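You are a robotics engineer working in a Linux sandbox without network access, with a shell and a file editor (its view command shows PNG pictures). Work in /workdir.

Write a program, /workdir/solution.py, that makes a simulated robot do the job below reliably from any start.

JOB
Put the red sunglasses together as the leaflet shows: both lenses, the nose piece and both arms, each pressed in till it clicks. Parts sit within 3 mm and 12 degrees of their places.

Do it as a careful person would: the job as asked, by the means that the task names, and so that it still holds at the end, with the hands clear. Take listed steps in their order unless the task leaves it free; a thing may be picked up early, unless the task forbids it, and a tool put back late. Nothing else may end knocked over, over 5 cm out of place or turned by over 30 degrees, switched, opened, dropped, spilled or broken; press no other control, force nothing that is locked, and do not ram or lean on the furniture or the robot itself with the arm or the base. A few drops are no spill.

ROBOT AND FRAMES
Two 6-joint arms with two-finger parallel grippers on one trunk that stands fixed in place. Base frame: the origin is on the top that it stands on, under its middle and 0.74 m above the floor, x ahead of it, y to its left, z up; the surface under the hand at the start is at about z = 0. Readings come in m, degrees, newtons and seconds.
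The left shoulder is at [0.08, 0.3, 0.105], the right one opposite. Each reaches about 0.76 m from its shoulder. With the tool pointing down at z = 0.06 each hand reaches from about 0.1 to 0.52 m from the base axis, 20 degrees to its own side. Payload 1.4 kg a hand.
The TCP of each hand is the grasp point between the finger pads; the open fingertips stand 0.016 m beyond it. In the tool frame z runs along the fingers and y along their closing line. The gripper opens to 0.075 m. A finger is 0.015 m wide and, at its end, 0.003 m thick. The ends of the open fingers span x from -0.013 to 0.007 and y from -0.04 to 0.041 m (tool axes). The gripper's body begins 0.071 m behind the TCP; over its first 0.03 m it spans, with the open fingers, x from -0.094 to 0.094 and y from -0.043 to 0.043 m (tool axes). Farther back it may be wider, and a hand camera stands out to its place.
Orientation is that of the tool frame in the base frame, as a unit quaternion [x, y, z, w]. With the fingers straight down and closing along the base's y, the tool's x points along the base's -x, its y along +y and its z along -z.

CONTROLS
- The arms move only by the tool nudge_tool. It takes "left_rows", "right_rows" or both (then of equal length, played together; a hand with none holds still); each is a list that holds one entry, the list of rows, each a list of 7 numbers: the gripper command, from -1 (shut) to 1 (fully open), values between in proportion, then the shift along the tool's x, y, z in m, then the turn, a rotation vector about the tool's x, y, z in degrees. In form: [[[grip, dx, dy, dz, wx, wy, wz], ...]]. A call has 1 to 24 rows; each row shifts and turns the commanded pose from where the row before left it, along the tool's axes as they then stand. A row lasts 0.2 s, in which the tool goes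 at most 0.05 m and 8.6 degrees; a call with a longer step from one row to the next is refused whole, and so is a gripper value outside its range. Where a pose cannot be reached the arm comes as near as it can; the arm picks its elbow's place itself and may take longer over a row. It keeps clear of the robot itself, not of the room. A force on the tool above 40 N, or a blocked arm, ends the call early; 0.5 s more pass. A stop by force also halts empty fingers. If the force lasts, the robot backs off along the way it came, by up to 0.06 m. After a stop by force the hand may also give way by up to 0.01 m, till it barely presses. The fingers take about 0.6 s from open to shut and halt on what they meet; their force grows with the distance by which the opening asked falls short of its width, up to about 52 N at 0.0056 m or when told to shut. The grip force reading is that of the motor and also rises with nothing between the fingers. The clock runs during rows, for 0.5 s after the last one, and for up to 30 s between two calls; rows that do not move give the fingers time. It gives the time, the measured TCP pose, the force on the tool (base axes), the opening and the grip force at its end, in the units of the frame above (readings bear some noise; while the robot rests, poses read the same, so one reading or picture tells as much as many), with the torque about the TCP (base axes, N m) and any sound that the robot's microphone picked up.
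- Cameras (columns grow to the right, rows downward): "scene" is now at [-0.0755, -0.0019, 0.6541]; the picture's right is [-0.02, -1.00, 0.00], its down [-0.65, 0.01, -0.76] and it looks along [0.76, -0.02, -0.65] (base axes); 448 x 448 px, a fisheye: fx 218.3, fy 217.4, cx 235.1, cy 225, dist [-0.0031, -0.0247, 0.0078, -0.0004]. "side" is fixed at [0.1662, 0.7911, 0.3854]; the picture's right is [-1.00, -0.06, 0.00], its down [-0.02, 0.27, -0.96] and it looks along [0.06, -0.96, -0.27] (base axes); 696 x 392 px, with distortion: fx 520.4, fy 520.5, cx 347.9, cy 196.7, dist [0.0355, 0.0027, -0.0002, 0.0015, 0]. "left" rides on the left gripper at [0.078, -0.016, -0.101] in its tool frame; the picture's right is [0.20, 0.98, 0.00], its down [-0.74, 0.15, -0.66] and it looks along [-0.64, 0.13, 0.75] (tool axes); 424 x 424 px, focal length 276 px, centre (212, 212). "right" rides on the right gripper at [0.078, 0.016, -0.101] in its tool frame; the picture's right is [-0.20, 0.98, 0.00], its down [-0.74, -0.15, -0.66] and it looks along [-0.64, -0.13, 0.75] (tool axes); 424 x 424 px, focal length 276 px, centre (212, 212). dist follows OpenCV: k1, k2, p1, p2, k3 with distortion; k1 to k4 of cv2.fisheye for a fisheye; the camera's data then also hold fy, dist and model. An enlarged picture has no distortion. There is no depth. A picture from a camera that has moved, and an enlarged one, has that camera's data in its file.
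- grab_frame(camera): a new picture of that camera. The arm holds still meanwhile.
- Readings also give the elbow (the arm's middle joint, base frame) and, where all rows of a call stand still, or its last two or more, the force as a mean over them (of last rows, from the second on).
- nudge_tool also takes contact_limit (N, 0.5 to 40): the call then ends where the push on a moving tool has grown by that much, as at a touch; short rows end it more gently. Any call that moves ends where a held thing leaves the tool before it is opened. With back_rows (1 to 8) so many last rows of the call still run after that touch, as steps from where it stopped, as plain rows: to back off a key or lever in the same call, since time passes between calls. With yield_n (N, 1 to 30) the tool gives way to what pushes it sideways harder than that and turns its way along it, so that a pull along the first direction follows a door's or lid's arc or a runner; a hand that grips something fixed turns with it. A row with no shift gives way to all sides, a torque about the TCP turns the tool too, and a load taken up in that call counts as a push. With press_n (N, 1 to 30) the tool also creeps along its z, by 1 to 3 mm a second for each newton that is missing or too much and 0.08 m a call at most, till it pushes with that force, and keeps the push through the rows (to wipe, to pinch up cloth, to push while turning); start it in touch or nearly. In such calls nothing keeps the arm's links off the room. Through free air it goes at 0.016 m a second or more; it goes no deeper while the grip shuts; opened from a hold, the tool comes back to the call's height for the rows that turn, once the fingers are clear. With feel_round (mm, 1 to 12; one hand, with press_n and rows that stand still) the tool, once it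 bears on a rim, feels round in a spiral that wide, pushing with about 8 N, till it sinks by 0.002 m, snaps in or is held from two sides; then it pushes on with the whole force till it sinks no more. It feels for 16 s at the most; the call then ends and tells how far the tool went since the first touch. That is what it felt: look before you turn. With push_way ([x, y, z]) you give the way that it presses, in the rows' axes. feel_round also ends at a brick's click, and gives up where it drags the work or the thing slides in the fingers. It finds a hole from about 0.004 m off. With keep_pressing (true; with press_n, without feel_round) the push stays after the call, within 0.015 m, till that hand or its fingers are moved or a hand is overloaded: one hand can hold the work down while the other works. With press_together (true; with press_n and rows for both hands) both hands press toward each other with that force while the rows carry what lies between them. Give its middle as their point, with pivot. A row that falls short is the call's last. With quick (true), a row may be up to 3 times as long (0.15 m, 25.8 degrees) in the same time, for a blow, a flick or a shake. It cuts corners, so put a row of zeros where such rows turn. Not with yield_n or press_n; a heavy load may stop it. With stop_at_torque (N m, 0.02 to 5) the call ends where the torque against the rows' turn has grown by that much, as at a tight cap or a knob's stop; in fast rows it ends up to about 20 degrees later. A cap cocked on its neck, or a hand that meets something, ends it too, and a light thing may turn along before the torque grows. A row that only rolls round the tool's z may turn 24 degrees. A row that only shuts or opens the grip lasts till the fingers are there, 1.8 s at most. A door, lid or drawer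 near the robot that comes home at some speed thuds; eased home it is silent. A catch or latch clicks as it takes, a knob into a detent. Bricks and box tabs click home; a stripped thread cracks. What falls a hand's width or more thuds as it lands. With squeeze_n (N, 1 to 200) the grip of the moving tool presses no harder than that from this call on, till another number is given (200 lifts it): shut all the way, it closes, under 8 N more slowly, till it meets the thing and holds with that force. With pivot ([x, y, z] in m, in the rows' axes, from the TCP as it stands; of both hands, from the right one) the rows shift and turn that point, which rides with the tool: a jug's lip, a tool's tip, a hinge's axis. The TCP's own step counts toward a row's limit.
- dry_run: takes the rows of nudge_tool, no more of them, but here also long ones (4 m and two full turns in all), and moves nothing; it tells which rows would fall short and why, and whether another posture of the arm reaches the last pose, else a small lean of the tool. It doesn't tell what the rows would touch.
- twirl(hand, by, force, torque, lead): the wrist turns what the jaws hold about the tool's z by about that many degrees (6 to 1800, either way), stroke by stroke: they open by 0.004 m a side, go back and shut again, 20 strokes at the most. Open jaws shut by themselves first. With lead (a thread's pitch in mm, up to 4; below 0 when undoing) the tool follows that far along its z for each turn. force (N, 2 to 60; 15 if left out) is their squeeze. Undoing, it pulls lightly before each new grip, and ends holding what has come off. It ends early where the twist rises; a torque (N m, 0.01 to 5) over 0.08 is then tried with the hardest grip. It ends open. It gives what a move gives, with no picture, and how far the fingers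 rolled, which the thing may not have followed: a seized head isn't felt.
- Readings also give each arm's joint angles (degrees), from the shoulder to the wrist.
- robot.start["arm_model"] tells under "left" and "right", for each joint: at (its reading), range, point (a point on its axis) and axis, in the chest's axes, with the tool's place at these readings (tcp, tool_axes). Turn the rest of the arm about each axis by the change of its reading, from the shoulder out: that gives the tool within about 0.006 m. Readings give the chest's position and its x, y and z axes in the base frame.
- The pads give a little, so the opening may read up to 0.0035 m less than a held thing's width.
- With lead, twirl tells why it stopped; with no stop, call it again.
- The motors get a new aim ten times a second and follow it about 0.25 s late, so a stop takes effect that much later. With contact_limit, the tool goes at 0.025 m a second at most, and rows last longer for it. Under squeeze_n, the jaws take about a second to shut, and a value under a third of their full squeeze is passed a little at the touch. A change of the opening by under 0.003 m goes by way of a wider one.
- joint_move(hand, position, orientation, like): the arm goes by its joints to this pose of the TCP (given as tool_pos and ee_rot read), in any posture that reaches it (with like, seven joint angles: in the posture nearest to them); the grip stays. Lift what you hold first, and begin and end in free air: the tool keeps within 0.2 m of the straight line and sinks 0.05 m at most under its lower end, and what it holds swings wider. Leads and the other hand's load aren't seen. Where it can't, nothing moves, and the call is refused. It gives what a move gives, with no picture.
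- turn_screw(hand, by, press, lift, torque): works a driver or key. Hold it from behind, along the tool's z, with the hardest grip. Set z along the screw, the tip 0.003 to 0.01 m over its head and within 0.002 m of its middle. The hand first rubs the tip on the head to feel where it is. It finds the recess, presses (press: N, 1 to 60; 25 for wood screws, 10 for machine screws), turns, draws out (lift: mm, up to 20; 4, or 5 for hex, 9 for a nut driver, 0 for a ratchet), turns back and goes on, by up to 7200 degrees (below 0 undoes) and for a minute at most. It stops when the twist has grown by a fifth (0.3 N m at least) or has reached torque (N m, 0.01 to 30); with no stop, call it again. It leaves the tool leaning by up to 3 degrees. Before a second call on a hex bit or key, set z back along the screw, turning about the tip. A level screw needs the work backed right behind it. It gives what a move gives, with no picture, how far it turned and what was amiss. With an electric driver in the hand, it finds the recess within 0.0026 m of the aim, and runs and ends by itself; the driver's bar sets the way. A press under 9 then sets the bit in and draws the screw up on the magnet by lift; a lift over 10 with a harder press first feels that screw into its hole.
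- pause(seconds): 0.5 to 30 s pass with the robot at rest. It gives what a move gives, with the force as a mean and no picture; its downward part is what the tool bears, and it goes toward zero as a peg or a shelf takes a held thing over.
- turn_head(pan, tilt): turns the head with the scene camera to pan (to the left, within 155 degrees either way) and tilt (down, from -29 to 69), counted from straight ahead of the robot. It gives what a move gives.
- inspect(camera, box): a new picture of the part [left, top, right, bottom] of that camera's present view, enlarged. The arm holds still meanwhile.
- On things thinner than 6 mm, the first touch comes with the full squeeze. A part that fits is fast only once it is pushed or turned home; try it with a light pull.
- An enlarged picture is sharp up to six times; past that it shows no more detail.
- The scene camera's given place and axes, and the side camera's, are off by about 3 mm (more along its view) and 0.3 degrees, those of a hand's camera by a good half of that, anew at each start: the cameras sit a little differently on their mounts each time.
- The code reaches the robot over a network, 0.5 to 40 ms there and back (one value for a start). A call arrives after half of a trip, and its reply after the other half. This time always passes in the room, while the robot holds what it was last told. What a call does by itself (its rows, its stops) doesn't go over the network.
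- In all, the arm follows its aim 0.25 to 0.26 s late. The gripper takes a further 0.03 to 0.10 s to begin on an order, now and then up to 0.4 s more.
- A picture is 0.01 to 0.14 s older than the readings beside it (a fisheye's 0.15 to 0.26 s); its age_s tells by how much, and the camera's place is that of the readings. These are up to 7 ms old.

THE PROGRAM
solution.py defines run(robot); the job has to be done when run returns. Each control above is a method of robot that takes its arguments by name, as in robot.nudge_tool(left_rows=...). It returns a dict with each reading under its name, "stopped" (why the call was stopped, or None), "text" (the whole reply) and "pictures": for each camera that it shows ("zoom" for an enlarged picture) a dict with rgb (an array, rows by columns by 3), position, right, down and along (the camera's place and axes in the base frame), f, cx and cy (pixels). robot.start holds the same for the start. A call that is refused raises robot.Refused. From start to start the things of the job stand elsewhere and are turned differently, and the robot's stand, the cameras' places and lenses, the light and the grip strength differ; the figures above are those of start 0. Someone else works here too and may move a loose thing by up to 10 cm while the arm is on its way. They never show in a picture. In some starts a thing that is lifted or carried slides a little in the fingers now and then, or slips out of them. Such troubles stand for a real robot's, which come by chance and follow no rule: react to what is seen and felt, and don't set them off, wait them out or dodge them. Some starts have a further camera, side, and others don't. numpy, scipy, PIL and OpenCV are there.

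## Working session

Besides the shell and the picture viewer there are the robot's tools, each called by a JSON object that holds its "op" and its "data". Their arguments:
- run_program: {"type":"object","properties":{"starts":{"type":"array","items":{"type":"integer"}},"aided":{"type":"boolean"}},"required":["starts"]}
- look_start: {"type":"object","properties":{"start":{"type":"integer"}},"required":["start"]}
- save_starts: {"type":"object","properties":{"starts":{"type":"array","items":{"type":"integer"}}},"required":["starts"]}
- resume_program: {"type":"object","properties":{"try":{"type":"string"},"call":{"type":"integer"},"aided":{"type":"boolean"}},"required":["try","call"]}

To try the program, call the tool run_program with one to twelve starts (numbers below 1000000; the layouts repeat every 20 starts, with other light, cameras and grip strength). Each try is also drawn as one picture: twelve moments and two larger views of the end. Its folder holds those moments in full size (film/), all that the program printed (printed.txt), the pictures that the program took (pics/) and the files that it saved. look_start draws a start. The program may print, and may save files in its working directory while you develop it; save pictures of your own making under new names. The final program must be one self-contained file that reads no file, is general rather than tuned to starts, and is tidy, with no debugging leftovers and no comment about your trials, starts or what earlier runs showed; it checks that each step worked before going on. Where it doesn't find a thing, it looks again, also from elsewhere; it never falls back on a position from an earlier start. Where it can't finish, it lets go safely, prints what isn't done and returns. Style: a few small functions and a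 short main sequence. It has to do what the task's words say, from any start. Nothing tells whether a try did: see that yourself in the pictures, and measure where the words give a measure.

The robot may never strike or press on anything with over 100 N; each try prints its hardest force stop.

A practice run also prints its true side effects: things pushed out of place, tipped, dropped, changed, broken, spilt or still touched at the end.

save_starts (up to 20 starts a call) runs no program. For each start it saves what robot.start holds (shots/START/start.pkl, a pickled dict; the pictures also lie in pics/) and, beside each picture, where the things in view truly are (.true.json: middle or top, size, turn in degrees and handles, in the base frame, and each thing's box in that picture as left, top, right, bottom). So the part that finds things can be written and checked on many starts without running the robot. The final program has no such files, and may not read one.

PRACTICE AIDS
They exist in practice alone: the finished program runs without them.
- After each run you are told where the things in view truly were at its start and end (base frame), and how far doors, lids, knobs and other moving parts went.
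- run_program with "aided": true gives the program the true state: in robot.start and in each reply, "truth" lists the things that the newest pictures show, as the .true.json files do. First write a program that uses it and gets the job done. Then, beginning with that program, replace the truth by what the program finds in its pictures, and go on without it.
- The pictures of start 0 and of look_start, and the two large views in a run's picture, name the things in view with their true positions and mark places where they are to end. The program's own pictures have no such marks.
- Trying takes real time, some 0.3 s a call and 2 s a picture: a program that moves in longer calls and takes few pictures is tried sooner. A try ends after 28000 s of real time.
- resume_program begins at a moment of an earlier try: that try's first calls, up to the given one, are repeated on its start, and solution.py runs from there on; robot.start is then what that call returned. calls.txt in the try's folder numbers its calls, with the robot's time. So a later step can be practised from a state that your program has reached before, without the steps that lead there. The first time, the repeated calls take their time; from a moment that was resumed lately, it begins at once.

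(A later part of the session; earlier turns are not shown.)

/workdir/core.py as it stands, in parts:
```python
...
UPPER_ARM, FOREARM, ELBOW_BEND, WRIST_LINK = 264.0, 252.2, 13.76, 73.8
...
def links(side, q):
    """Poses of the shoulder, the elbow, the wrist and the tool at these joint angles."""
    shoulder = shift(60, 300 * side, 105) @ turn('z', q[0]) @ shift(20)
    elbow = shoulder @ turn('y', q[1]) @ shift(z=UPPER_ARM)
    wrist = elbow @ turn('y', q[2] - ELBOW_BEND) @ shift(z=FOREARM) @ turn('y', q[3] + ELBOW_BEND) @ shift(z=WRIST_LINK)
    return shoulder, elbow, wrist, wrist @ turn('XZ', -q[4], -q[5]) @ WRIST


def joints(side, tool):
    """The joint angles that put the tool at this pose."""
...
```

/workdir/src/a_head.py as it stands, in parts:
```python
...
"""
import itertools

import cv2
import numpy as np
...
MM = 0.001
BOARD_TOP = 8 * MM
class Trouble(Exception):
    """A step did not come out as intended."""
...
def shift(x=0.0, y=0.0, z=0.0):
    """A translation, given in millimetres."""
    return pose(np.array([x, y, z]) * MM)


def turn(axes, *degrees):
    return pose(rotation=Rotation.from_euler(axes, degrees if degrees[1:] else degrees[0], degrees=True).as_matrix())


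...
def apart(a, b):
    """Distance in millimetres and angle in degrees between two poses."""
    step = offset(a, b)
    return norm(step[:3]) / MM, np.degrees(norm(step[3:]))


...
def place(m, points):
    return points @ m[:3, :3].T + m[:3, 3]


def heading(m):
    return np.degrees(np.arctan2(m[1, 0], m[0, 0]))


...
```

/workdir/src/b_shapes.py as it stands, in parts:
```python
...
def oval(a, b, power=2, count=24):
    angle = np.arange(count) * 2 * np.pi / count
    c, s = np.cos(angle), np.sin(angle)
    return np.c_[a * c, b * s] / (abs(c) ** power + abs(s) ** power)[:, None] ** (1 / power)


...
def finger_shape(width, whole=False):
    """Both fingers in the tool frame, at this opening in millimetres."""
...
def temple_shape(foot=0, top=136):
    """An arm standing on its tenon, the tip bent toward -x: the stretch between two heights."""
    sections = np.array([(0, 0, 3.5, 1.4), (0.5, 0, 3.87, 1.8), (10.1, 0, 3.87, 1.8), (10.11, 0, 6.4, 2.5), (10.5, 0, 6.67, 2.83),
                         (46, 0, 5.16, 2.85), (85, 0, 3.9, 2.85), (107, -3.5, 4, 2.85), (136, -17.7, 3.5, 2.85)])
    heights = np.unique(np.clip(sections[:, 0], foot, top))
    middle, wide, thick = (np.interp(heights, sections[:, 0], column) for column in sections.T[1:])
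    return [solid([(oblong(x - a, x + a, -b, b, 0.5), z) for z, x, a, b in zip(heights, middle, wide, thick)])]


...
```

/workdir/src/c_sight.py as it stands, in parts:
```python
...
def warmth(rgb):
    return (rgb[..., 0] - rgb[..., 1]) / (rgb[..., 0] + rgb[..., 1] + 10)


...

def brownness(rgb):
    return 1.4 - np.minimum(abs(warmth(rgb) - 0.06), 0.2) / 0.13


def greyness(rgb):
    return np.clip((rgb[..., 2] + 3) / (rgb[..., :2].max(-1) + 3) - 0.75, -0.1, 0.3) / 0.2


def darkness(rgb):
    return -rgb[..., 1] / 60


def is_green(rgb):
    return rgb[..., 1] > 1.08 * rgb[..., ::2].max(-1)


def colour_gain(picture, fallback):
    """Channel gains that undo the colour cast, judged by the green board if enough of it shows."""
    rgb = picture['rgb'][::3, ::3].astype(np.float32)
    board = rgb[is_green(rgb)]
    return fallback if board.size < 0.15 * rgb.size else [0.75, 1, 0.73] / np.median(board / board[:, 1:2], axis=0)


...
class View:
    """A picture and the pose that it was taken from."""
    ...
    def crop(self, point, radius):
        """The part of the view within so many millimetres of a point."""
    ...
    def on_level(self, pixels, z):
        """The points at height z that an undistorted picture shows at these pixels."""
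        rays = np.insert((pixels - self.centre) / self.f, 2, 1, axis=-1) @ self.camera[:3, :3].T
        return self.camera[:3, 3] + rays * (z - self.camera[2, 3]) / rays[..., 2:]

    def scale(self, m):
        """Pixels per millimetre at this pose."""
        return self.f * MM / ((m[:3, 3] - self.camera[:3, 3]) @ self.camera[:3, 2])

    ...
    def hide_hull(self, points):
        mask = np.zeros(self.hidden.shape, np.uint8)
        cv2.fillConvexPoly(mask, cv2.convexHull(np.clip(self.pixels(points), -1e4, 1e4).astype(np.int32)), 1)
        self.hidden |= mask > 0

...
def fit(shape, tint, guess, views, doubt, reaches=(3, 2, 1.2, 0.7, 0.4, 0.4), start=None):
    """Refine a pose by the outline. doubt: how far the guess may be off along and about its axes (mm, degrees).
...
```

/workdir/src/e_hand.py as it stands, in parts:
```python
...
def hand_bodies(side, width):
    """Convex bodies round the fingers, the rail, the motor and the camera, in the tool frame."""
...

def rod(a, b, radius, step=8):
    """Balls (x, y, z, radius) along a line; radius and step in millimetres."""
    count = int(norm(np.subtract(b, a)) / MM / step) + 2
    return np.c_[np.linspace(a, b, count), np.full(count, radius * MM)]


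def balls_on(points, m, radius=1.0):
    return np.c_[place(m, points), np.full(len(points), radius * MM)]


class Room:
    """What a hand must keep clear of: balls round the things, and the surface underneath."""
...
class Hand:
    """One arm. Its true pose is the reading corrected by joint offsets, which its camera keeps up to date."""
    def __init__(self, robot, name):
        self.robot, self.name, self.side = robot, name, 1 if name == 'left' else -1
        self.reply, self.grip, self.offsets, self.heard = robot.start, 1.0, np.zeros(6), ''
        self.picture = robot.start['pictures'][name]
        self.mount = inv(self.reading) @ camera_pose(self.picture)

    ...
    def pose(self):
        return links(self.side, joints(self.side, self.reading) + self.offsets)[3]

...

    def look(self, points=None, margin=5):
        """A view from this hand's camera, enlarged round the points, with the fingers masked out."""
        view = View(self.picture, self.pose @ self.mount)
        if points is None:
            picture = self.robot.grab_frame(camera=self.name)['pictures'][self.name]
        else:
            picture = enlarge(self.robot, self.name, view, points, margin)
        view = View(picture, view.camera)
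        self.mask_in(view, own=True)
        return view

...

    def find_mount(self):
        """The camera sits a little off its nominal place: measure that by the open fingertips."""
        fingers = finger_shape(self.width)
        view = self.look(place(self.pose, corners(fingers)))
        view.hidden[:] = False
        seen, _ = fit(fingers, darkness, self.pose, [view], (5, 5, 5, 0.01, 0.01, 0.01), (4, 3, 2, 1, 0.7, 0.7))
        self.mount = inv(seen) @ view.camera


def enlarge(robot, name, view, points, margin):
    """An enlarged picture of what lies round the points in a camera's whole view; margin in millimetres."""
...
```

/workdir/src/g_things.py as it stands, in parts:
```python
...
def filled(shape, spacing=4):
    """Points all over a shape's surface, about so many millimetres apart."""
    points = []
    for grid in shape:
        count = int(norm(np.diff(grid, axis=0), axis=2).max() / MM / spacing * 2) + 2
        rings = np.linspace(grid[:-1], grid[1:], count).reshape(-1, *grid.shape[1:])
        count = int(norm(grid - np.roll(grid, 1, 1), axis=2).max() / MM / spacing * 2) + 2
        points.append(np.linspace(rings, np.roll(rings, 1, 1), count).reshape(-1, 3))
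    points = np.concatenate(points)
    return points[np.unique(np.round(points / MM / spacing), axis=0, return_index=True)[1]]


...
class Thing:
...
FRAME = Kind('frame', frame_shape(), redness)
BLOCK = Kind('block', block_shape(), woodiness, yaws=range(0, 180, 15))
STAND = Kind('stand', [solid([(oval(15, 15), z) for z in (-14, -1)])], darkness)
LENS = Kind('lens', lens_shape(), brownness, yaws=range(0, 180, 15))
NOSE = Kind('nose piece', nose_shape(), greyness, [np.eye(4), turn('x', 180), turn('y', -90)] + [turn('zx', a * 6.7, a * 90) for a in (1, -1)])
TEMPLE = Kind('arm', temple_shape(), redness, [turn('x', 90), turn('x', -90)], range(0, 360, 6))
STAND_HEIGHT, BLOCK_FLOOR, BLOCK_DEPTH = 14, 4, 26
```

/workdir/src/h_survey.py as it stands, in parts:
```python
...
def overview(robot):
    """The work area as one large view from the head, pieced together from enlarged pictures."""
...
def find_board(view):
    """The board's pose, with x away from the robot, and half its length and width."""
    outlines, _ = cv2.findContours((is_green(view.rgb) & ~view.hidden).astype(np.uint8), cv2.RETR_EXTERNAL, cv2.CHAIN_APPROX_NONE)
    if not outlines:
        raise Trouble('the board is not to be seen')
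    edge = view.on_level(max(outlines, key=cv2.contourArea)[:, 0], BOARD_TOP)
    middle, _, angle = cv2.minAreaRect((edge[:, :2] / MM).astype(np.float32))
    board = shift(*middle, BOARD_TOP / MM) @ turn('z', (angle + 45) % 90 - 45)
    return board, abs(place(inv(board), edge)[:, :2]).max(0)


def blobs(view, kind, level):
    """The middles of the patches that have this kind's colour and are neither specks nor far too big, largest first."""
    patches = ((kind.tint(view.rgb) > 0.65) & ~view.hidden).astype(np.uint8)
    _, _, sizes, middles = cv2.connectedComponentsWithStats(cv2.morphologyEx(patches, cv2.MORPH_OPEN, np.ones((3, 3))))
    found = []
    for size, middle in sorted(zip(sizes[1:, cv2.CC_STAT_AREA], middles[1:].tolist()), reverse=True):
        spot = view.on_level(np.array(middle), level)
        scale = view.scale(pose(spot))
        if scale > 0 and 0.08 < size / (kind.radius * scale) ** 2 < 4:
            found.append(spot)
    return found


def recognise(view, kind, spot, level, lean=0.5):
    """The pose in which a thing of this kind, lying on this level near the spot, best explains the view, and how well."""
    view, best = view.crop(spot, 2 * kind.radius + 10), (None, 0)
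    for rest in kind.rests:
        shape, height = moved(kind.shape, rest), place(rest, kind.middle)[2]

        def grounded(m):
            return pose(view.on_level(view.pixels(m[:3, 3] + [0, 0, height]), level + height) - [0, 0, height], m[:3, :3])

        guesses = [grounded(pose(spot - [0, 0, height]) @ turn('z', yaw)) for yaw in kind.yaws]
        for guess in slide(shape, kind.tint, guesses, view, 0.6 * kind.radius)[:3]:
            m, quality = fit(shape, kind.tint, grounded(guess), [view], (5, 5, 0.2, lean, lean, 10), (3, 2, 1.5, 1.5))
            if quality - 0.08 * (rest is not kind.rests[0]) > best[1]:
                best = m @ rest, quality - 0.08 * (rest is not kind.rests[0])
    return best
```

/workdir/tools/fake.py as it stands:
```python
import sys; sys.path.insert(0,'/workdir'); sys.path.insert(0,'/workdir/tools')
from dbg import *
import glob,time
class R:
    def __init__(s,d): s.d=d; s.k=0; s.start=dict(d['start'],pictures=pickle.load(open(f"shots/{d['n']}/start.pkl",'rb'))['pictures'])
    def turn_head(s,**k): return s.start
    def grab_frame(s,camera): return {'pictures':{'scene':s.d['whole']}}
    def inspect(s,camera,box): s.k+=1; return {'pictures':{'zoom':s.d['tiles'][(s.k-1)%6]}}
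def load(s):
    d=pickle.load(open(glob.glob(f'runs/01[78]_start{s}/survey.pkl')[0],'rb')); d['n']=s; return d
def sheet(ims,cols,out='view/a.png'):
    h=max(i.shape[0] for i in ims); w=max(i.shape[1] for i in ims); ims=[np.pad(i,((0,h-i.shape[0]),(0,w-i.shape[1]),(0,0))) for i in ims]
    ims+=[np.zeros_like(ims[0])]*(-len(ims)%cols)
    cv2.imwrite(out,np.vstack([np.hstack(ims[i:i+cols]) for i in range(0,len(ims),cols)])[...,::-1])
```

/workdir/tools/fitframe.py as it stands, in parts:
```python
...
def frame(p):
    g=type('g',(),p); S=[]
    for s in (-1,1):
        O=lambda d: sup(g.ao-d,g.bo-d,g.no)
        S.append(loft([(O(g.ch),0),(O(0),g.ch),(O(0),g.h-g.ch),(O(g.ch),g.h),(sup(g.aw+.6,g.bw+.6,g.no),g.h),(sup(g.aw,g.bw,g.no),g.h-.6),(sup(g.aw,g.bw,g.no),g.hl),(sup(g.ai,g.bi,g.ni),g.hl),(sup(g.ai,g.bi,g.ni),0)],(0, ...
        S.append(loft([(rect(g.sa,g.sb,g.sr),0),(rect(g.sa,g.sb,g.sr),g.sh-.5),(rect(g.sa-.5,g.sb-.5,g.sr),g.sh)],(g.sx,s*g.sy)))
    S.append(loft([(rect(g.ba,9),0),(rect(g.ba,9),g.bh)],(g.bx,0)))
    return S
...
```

View /workdir/view/a.png

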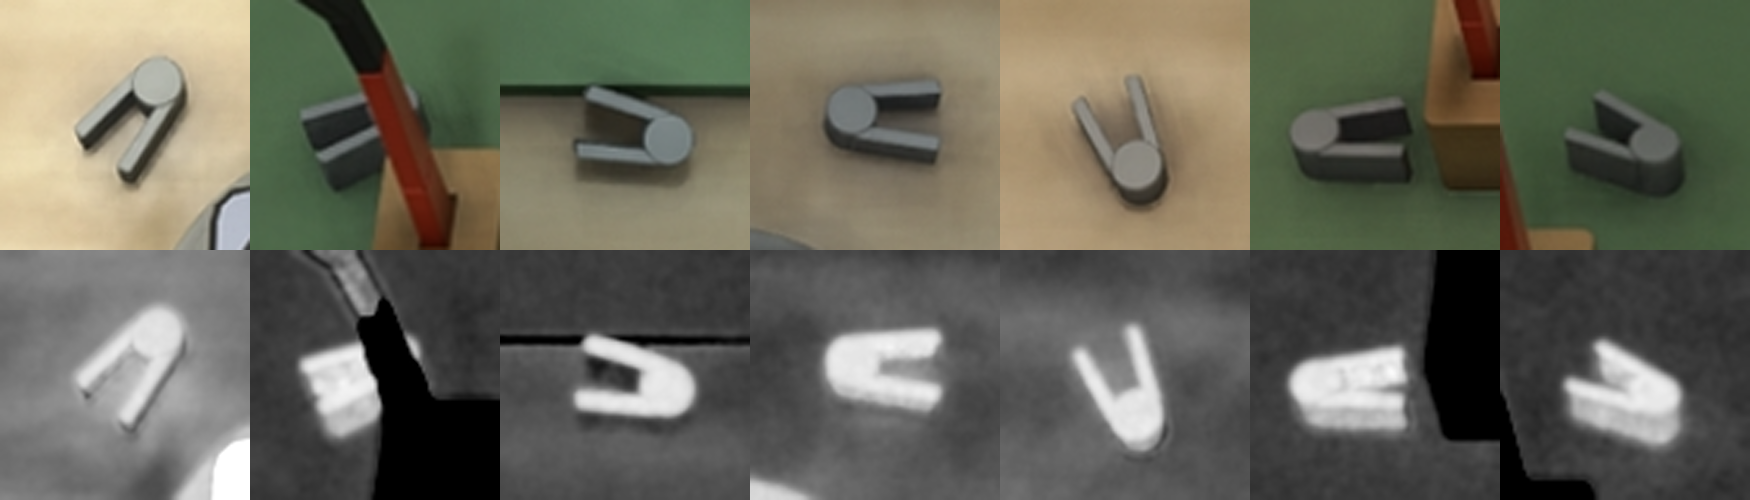

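```bash
cd /workdir && python - <<'E'
s=open('src/c_sight.py').read()
i=s.index('def brownness'); j=s.index('def darkness')
s=s[:i]+'''def brownness(rgb):
    return -np.minimum(abs(warmth(rgb) - 0.06), 0.2) / 0.13


def blueness(rgb):
    return np.clip((rgb[..., 2] + 3) / (rgb[..., :2].max(-1) + 3) - 0.75, -0.05, 0.3) / 0.2


def greyness(rgb):
    """Bluer than the board and the table, or colourless and in shade."""
    shade = np.clip(np.log(np.percentile(rgb[..., 1], 70) / (rgb[..., 1] + 1)) - 0.2, 0, 0.5) / 0.6
    return np.minimum(blueness(rgb) + shade * np.clip((0.11 - abs(warmth(rgb))) / 0.06, 0, 1), 1.3)


'''+s[j:]
s=s.replace('''def is_green(rgb):
    return rgb[..., 1] > 1.08 * rgb[..., ::2].max(-1)''','''def is_green(rgb, by):
    return rgb[..., 1] > by * rgb[..., ::2].max(-1)''').replace("rgb[is_green(rgb)]","rgb[is_green(rgb, 1.08)]")
open('src/c_sight.py','w').write(s)
s=open('src/h_survey.py').read()
s=s.replace("is_green(view.rgb)","is_green(view.rgb, 1.2)")
i=s.index('def blobs'); j=s.index('def recognise')
s=s[:i]+'''def blobs(view, kind, level):
    """The middles of the patches of about this kind's size that stand out by its colour."""
    size = int(2.4 * min(kind.radius, 35) * view.scale(pose(view.on_level(view.size / 2, level))))
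    colour = (blueness if kind is NOSE else kind.tint)(view.rgb).astype(np.float32)
    patches = (cv2.morphologyEx(colour, cv2.MORPH_TOPHAT, np.ones((size, size))) > 0.6) & ~view.hidden
    _, _, sizes, middles = cv2.connectedComponentsWithStats(cv2.morphologyEx(patches.astype(np.uint8), cv2.MORPH_OPEN, np.ones((3, 3))))
    spots = view.on_level(middles[1:], level)
    return [spot for spot, area in zip(spots, sizes[1:, cv2.CC_STAT_AREA])
            if view.scale(pose(spot)) > 0 and 0.06 < area / (kind.radius * view.scale(pose(spot))) ** 2 < 4]


'''+s[j:]
open('src/h_survey.py','w').write(s)
E
cat > src/i_bench.py <<'E'


class Bench:
    """What is known of the work area: the board, the frame, the loose parts and the places that they belong in."""

    def __init__(self, robot):
        self.robot, self.hands = robot, [Hand(robot, 'left'), Hand(robot, 'right')]
        self.board = self.half = self.frame = None
        self.fixtures, self.loose, self.seated, self.empty = [], [], [], list(SEATS)

    def things(self):
        seated = [Thing(seat.kind, self.frame.pose @ seat.pose) for seat in self.seated]
        return [self.frame] * (self.frame is not None) + seated + self.fixtures + self.loose

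    def floor(self, points, margin=4):
        """The height to stay above: the board, the bare table round it, and room for unknown things farther out."""
        beyond = abs(place(inv(self.board), points)[..., :2]) - self.half
        outside = np.where((beyond[..., 1] > 0.07) | (points[..., 0] < -0.02), 0.06, 0)
        return np.where(beyond.max(-1) < margin * MM, BOARD_TOP, outside)

    def furniture(self):
        """Balls round the head's post and the leaflet, which leans away behind the board."""
        post = [balls_on(np.insert(oval(r, r, count=24), 2, z, 1) * MM, np.eye(4), 9)
                for r, z in ((47, 10), (47, 24), (47, 38), (43, 58), (32, 76), (28, 96))]
        leaflet = np.array([(25 + 0.6 * z, y, z) for y in range(-320, 321, 20) for z in range(0, 270, 20)]) * MM
        return [*post, rod((0, 0, 0.1), (-0.15, 0, 0.45), 24), balls_on(leaflet, self.board @ pose((self.half[0], 0, 0)), 12)]

    def room(self, hand, width, skip=(), load=None, alone=False):
        balls = self.furniture() + [thing.balls for thing in self.things() if thing not in skip]
        balls += [other.balls() for other in self.hands if other is not hand and not alone]
        return Room(hand.side, width, np.concatenate(balls), self.floor, load)

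    def survey(self):
        """Find everything afresh in the head's view."""
        self.robot.turn_head(pan=0, tilt=62)
        view = overview(self.robot)
        if self.board is None:
            self.board, self.half = find_board(view)
        for hand in self.hands:
            hand.mask_in(view, arm=True)
        view.hide_hull(self.furniture()[2][:, :3] * [1.25, 1.25, 1])
        view.hide_hull(self.furniture()[0][:, :3] * [1.25, 1.25, 0])
        self.loose, self.frame = [], (self.find(view, FRAME, 1) or [None])[0]
        if self.frame is None:
            raise Trouble('the frame is not to be seen')
        if not self.fixtures:
            self.fixtures = self.find(view, BLOCK, 2)
            self.fixtures += [Thing(STAND, lens.pose) for lens in self.find(view, LENS, 2, STAND_HEIGHT, hide=False)]
        self.gather(view)

    def gather(self, view):
        """Add the loose parts that the view shows."""
        standing = [standing_arm(view, block) for block in self.fixtures if block.kind is BLOCK]
        self.loose += [arm for arm in standing if arm and not self.near(arm.middle, self.loose)][:self.missing(TEMPLE)]
        for thing in self.things():
            if thing.kind not in (STAND, FRAME):
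                view.hide(thing.kind.shape, thing.pose, 1.5)
        self.loose += self.find(view, LENS, self.missing(LENS))
        self.loose += self.find(view, NOSE, self.missing(NOSE))
        view.hide(FRAME.shape, self.frame.pose, 1.5)
        self.loose += self.find(view, TEMPLE, self.missing(TEMPLE))

    def missing(self, kind):
        return sum(seat.kind is kind for seat in self.empty) - sum(thing.kind is kind for thing in self.loose)

    @staticmethod
    def near(point, things, mm=12):
        return [thing for thing in things if norm((thing.middle - point)[:2]) < mm * MM]

    def find(self, view, kind, count, raised=0, hide=True):
        """Up to so many things of this kind, the most convincing first."""
        results, stands = [], [thing for thing in self.fixtures if thing.kind is STAND and kind is LENS]
        for spot in blobs(view, kind, BOARD_TOP + kind.rests[0][2, 3] + 8 * MM) if count > 0 else []:
            level = float(self.floor(spot, 0)) + (STAND_HEIGHT if self.near(spot, stands) else raised) * MM
            on_edge = self.floor(spot, kind.radius) != self.floor(spot, -kind.radius)
            if level < 0.05 and place(inv(self.board), spot)[0] < self.half[0] + 15 * MM:
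                results.append(recognise(view, kind, spot, level, 15 if on_edge else 0.5))
        found = []
        for m, quality in sorted(results, key=lambda result: -result[1]):
            if quality > 0.5 and len(found) < count and not self.near(place(m, kind.middle), found, 20):
                found.append(Thing(kind, m))
                found[-1].quality = quality
        for thing in found if hide and kind not in (FRAME, BLOCK) else []:
            view.hide(kind.shape, thing.pose, 1.5)
        return found
E
cat >> src/h_survey.py <<'E'


def standing_arm(view, block):
    """The arm that stands in this block, if there is one."""
    shape, foot = temple_shape(BLOCK_DEPTH), block.pose @ shift(z=BLOCK_FLOOR)
    view = view.crop(place(foot, TEMPLE.middle), 90)
    fits = [fit(shape, redness, foot @ turn('z', yaw), [view], (1, 1, 0.2, 3, 3, 1), (6, 4, 2, 1.5)) for yaw in (0, 180)]
    m, quality = max(fits, key=lambda result: result[1])
    print('standing', [round(f[1], 2) for f in fits])
    return Thing(TEMPLE, m) if quality > 0.5 else None
E
cat >> src/g_things.py <<'E'

Seat = namedtuple('Seat', 'name kind pose')
SEATS = [Seat('left lens', LENS, shift(0, 34.4, 1.5)), Seat('right lens', LENS, shift(0, -34.4, 1.5)),
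         Seat('nose piece', NOSE, shift(8, 0, 5.85)),
         Seat('left arm', TEMPLE, shift(7.9, 68.3, 4.9)), Seat('right arm', TEMPLE, shift(7.9, -68.3, 4.9))]
E
python - <<'E'
s=open('/workdir/src/a_head.py').read()
s=s.replace("import itertools\n","import itertools\nfrom collections import namedtuple\n")
open('/workdir/src/a_head.py','w').write(s)
s=open('/workdir/src/g_things.py').read()
s=s.replace("Seat = namedtuple('Seat', 'name kind pose')\n","Seat = namedtuple('Seat', 'name kind pose')\n")
open('/workdir/src/g_things.py','w').write(s)
s=open('/workdir/src/e_hand.py').read()
i=s.index("    def look(self"); j=s.index("    def find_mount")
s=s[:i]+'''    def look(self, points, margin=5):
        """A view from this hand's camera, enlarged round the points, with the hand itself masked out."""
        camera = self.pose @ self.mount
        picture = enlarge(self.robot, self.name, View(self.picture, camera), points, margin)
        self.gain = colour_gain(picture, self.gain)
        view = View(picture, camera, self.gain)
        self.mask_in(view, own=True)
        return view

    def limbs(self):
        """Rows of balls along the upper arm, the forearm and the wrist."""
        shoulder, elbow, wrist, _ = (m[:3, 3] for m in links(self.side, joints(self.side, self.pose)))
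        bend = wrist - WRIST_LINK * MM * (turn('z', heading(pose(rotation=np.eye(3)))) @ self.pose)[:3, 2]
        return [rod(shoulder * [0.75, 1, 0], shoulder, 55, 20), rod(shoulder, elbow, 45, 20), rod(elbow, bend, 45, 20), rod(bend, wrist, 60, 20)]

    def balls(self):
        skin = np.concatenate([covered(points) for points in hand_bodies(self.side, self.width)])
        return np.concatenate([balls_on(skin, self.pose, 6), *self.limbs()])

    def mask_in(self, view, own=False, arm=False):
        view.hide(finger_shape(self.width, whole=True), self.pose)
        bodies = hand_bodies(self.side, self.width)
        for points in [bodies[3], *bodies[7:9 if own else None]]:
            view.hide_hull(place(self.pose, points))
        for balls in self.limbs() if arm else []:
            view.hide_hull(np.concatenate([ball[:3] + np.r_[np.eye(3), -np.eye(3)] * ball[3] for ball in balls]))

'''+s[j:]
s=s.replace("bend = wrist - WRIST_LINK * MM * (turn('z', heading(pose(rotation=np.eye(3)))) @ self.pose)[:3, 2]","bend = wrist - WRIST_LINK * MM * self.pose[:3, 2]")
s=s.replace("self.picture = robot.start['pictures'][name]\n","self.picture, self.gain = robot.start['pictures'][name], 1\n")
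s=s.replace('''def rod(a, b''','''def covered(points, spacing=10):
    """Points all over the convex body round these, about so many millimetres apart."""
    weights = np.array([(a, b, 16 - a - b) for a in range(17) for b in range(17 - a)]) / 16
    return thinned((weights @ points[ConvexHull(points).simplices]).reshape(-1, 3), spacing)


def thinned(points, spacing):
    return points[np.unique(np.round(points / MM / spacing), axis=0, return_index=True)[1]]


def rod(a, b''')
open('/workdir/src/e_hand.py','w').write(s)
s=open('/workdir/src/g_things.py').read()
s=s.replace("""    points = np.concatenate(points)
    return points[np.unique(np.round(points / MM / spacing), axis=0, return_index=True)[1]]""","    return thinned(np.concatenate(points), spacing)")
open('/workdir/src/g_things.py','w').write(s)
E
sh tools/build.sh
cat > tools/surveytest.py <<'E'
import sys; sys.path.insert(0,'/workdir/tools')
from fake import *
import io,contextlib
names={'frame':'sunglasses frame','lens':'dark lens','nose piece':'nose piece','arm':'sunglasses arm'}
for s in map(int,sys.argv[1:]):
    d=load(s); b=Bench(R(d)); t0=time.time(); f=io.StringIO()
    with contextlib.redirect_stdout(f): b.survey()
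    out=f'{s} {np.round(b.half*1000)} '; T=[t for t in d['truth'] if t['name']=='sunglasses frame'][0]; bias=b.frame.middle-T['centre']
    for t in b.things():
        if t.kind is STAND: continue
        if t.kind is BLOCK: e=place(inv(b.frame.pose),t.middle)*1000; out+=f'| B {e[0]:.0f},{e[1]:.0f} q{t.quality:.2f} '; continue
        T=min([u for u in d['truth'] if u['name']==names[t.kind.name]],key=lambda u:norm(t.middle-u['centre'])); e=(t.middle-T['centre']-bias*(t.kind is not FRAME)*[1,1,0])*1000; per=180 if t.kind is LENS else 360
        out+=f"| {t.kind.name[0]} {e[0]:.0f},{e[1]:.0f},{(heading(t.pose)-T['yaw']-90+per/2)%per-per/2:.0f}d "+(f'q{t.quality:.2f} ' if hasattr(t,'quality') else '')+(f'tilt{np.degrees(np.arccos(t.pose[2,2])):.0f} ' if t.pose[2,2]<.998 else '')
    print(out,f.getvalue().replace('np.float64','').replace('standing','').replace('\n','').replace('(','').replace(')',''),round(time.time()-t0,1))
E
python tools/surveytest.py $(seq 0 19)
```

```text
0 [167. 321.] | f 2,2,-0d q0.95 | B 81,141 q0.94 | B 82,-140 q0.93 | a 1,0,0d | a -0,-1,-0d | l 1,1,-1d q1.00 | l 1,-1,-0d q1.00 | n 1,0,-1d q0.96   [0.57, 0.39] [0.73, 0.46] 4.7
1 [167. 323.] | f 9,3,-0d q0.93 | B 81,142 q0.94 | B 81,-142 q0.94 | a 0,1,0d | a -0,-2,0d | l 0,2,-0d q1.00 | l 0,-2,1d q1.00 | n 0,0,-1d q0.97   [0.53, 0.42] [0.67, 0.49] 4.3
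2 [165. 318.] | f 3,1,0d q0.97 | B 81,140 q0.94 | B 81,-140 q0.90 | a -1,1,-1d | l 0,-0,-1d q1.00 | l 1,0,0d q0.97 | n 1,1,-2d q0.94   [0.48, 0.29] [0.7, 0.45] 2.4
3 [168. 322.] | f 6,-3,-0d q0.97 | B 81,-142 q0.95 | B 81,141 q0.94 | a -0,-3,-1d | a 1,0,0d | l 1,2,-1d q1.00 | l -0,-2,-2d q0.99 | n 109,292,82d q0.57 tilt86   [0.6, 0.35] [0.63, 0.48] 6.6
4 [167. 321.] | f -1,-1,0d q0.98 | B 81,-141 q0.95 | B 81,141 q0.93 | a -0,-2,-0d | a -0,0,-0d | l 1,2,-1d q1.00 | l 0,-1,0d q1.00 | n 1,-1,-1d q0.98   [0.68, 0.41] [0.51, 0.69] 2.7
5 [164. 317.] | f -7,3,0d q1.00 | B 79,139 q0.86 | B 79,-139 q0.86 | a -2,-2,2d | a -2,1,-2d | l 0,-1,0d q1.00 | l 1,1,4d q0.95 | n -1,0,-3d q0.95   [0.58, 0.47] [0.55, 0.29] 3.5
6 [164. 318.] | f -5,-0,0d q1.00 | B 80,140 q0.94 | B 80,-140 q0.93 | a -1,0,0d | l 1,-0,-1d q1.00 | l 1,-0,2d q1.00 | n -1,-1,-1d q0.98   [0.49, 0.38] [0.71, 0.46] 3.9
7 [166. 320.] | f -1,-2,0d q0.99 | B 80,-141 q0.95 | B 80,140 q0.93 | a -0,-1,-1d | a -2,-1,0d | l 1,1,-1d q1.00 | l 1,-1,-0d q1.00 | n 1,-1,-4d q0.98   [0.56, 0.29] [0.67, 0.45] 3.0
8 [163. 317.] | f -5,6,0d q0.99 | B 79,-139 q0.92 | B 79,139 q0.88 | a -1,2,-0d | a -3,-2,2d | l 0,-1,-0d q1.00 | l 2,1,0d q0.94 | n -1,-1,1d q0.97   [0.69, 0.45] [0.7, 0.49] 2.4
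9 [167. 322.] | f -1,1,0d q0.91 | B 81,-142 q0.94 | B 81,141 q0.93 | a 1,-1,0d | a -1,1,0d | l 1,-2,0d q1.00 | l 0,2,-0d q1.00 | n -9,5,90d q0.65 tilt90   [0.54, 0.38] [0.59, 0.51] 2.7
10 [166. 320.] | f 3,-4,0d q0.99 | B 81,141 q0.95 | B 80,-141 q0.95 | a -2,-0,1d | a -0,-1,-0d | l 0,1,-0d q1.00 | l 1,-1,1d q1.00 | n 0,-1,1d q1.00   [0.65, 0.49] [0.6, 0.26] 2.4
11 [165. 320.] | f -1,-2,-0d q1.00 | B 80,141 q0.94 | B 80,-140 q0.93 | a -1,-1,0d | a -1,-0,-1d | l 2,1,-1d q1.00 | l 1,-0,0d q1.00 | n 1,-0,-3d q0.87 tilt10   [0.53, 0.41] [0.64, 0.47] 2.6
12 [164. 317.] | f -3,9,-0d q0.99 | B 80,140 q0.96 | B 80,-138 q0.88 | a -1,-2,1d | a -2,1,-0d | l 1,-1,-1d q1.00 | l 1,1,0d q1.00 | n -2,1,4d q1.00   [0.55, 0.43] [0.64, 0.48] 3.6
13 [166. 320.] | f 4,10,0d q1.00 | B 81,-140 q0.94 | B 80,141 q0.94 | a 0,0,0d | a -1,-0,1d | l 2,-1,1d q1.00 | l -0,1,-0d q1.00 | n -1,1,0d q0.95   [0.63, 0.46] [0.57, 0.44] 4.5
14 [167. 322.] | f 2,-8,0d q1.00 | B 81,-142 q0.94 | B 80,141 q0.94 | a 0,-1,0d | a -2,0,1d | l -1,0,1d q1.00 | l 1,-2,1d q1.00 | n -2,1,-0d q0.97   [0.66, 0.47] [0.52, 0.39] 6.6
15 [167. 322.] | f 1,3,-0d q0.94 | B 81,-141 q0.95 | B 81,142 q0.94 | a -1,-2,-0d | a -0,-0,-0d | l 2,2,-1d q1.00 | l 0,-2,1d q1.00 | n -0,-0,1d q1.00   [0.56, 0.41] [0.7, 0.49] 4.1
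16 [164. 318.] | f -3,6,0d q0.99 | B 80,140 q0.94 | B 80,-139 q0.93 | a -2,-1,1d | a -1,1,0d | l 1,0,-0d q1.00 | l 1,-0,-0d q1.00 | n -1,0,1d q0.96   [0.75, 0.48] [0.66, 0.45] 3.3
17 [166. 320.] | f 3,-2,0d q1.00 | B 80,141 q0.95 | B 81,-141 q0.93 | a -1,0,1d | a 0,-0,0d | l 0,1,-0d q1.00 | l 1,-1,-0d q1.00 | n -19,-336,5d q0.52 tilt90   [0.57, 0.36] [0.67, 0.48] 4.9
18 [166. 321.] | f -3,-1,-0d q0.99 | B 81,-141 q0.94 | B 80,141 q0.94 | a 0,-1,-1d | a -0,0,1d | l 1,1,-0d q1.00 | l 1,-1,1d q1.00 | n -27,-458,64d q0.59 tilt90   [0.49, 0.67] [0.55, 0.46] 5.4
19 [166. 320.] | f 4,1,-0d q1.00 | B 80,-140 q0.94 | B 80,141 q0.94 | a -2,-1,-0d | a -1,-1,1d | l 1,0,-1d q1.00 | l 0,-1,1d q0.99 | n -1,-0,1d q0.97 tilt5   [0.68, 0.48] [0.56, 0.39] 4.0
```

```bash
cd /workdir; ls; wc -l src/*.py exp.py dbg.py tools/*
```

```text
__pycache__
core.py
dbg.py
dev.py
exp.py
models.py
pics
runs
shots
solution.py
src
start0
tools
view
vis.py
   74 src/a_head.py
   76 src/b_shapes.py
  193 src/c_sight.py
   28 src/d_kin.py
  182 src/e_hand.py
   51 src/f_route.py
   51 src/g_things.py
   69 src/h_survey.py
   85 src/i_bench.py
   50 exp.py
   21 dbg.py
    1 tools/build.sh
   14 tools/fake.py
   45 tools/fitframe.py
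   28 tools/fitshape.py
   15 tools/mont.py
   45 tools/shapefit.py
   14 tools/surveytest.py
    6 tools/t.py
   10 tools/truths.py
 1058 total
```

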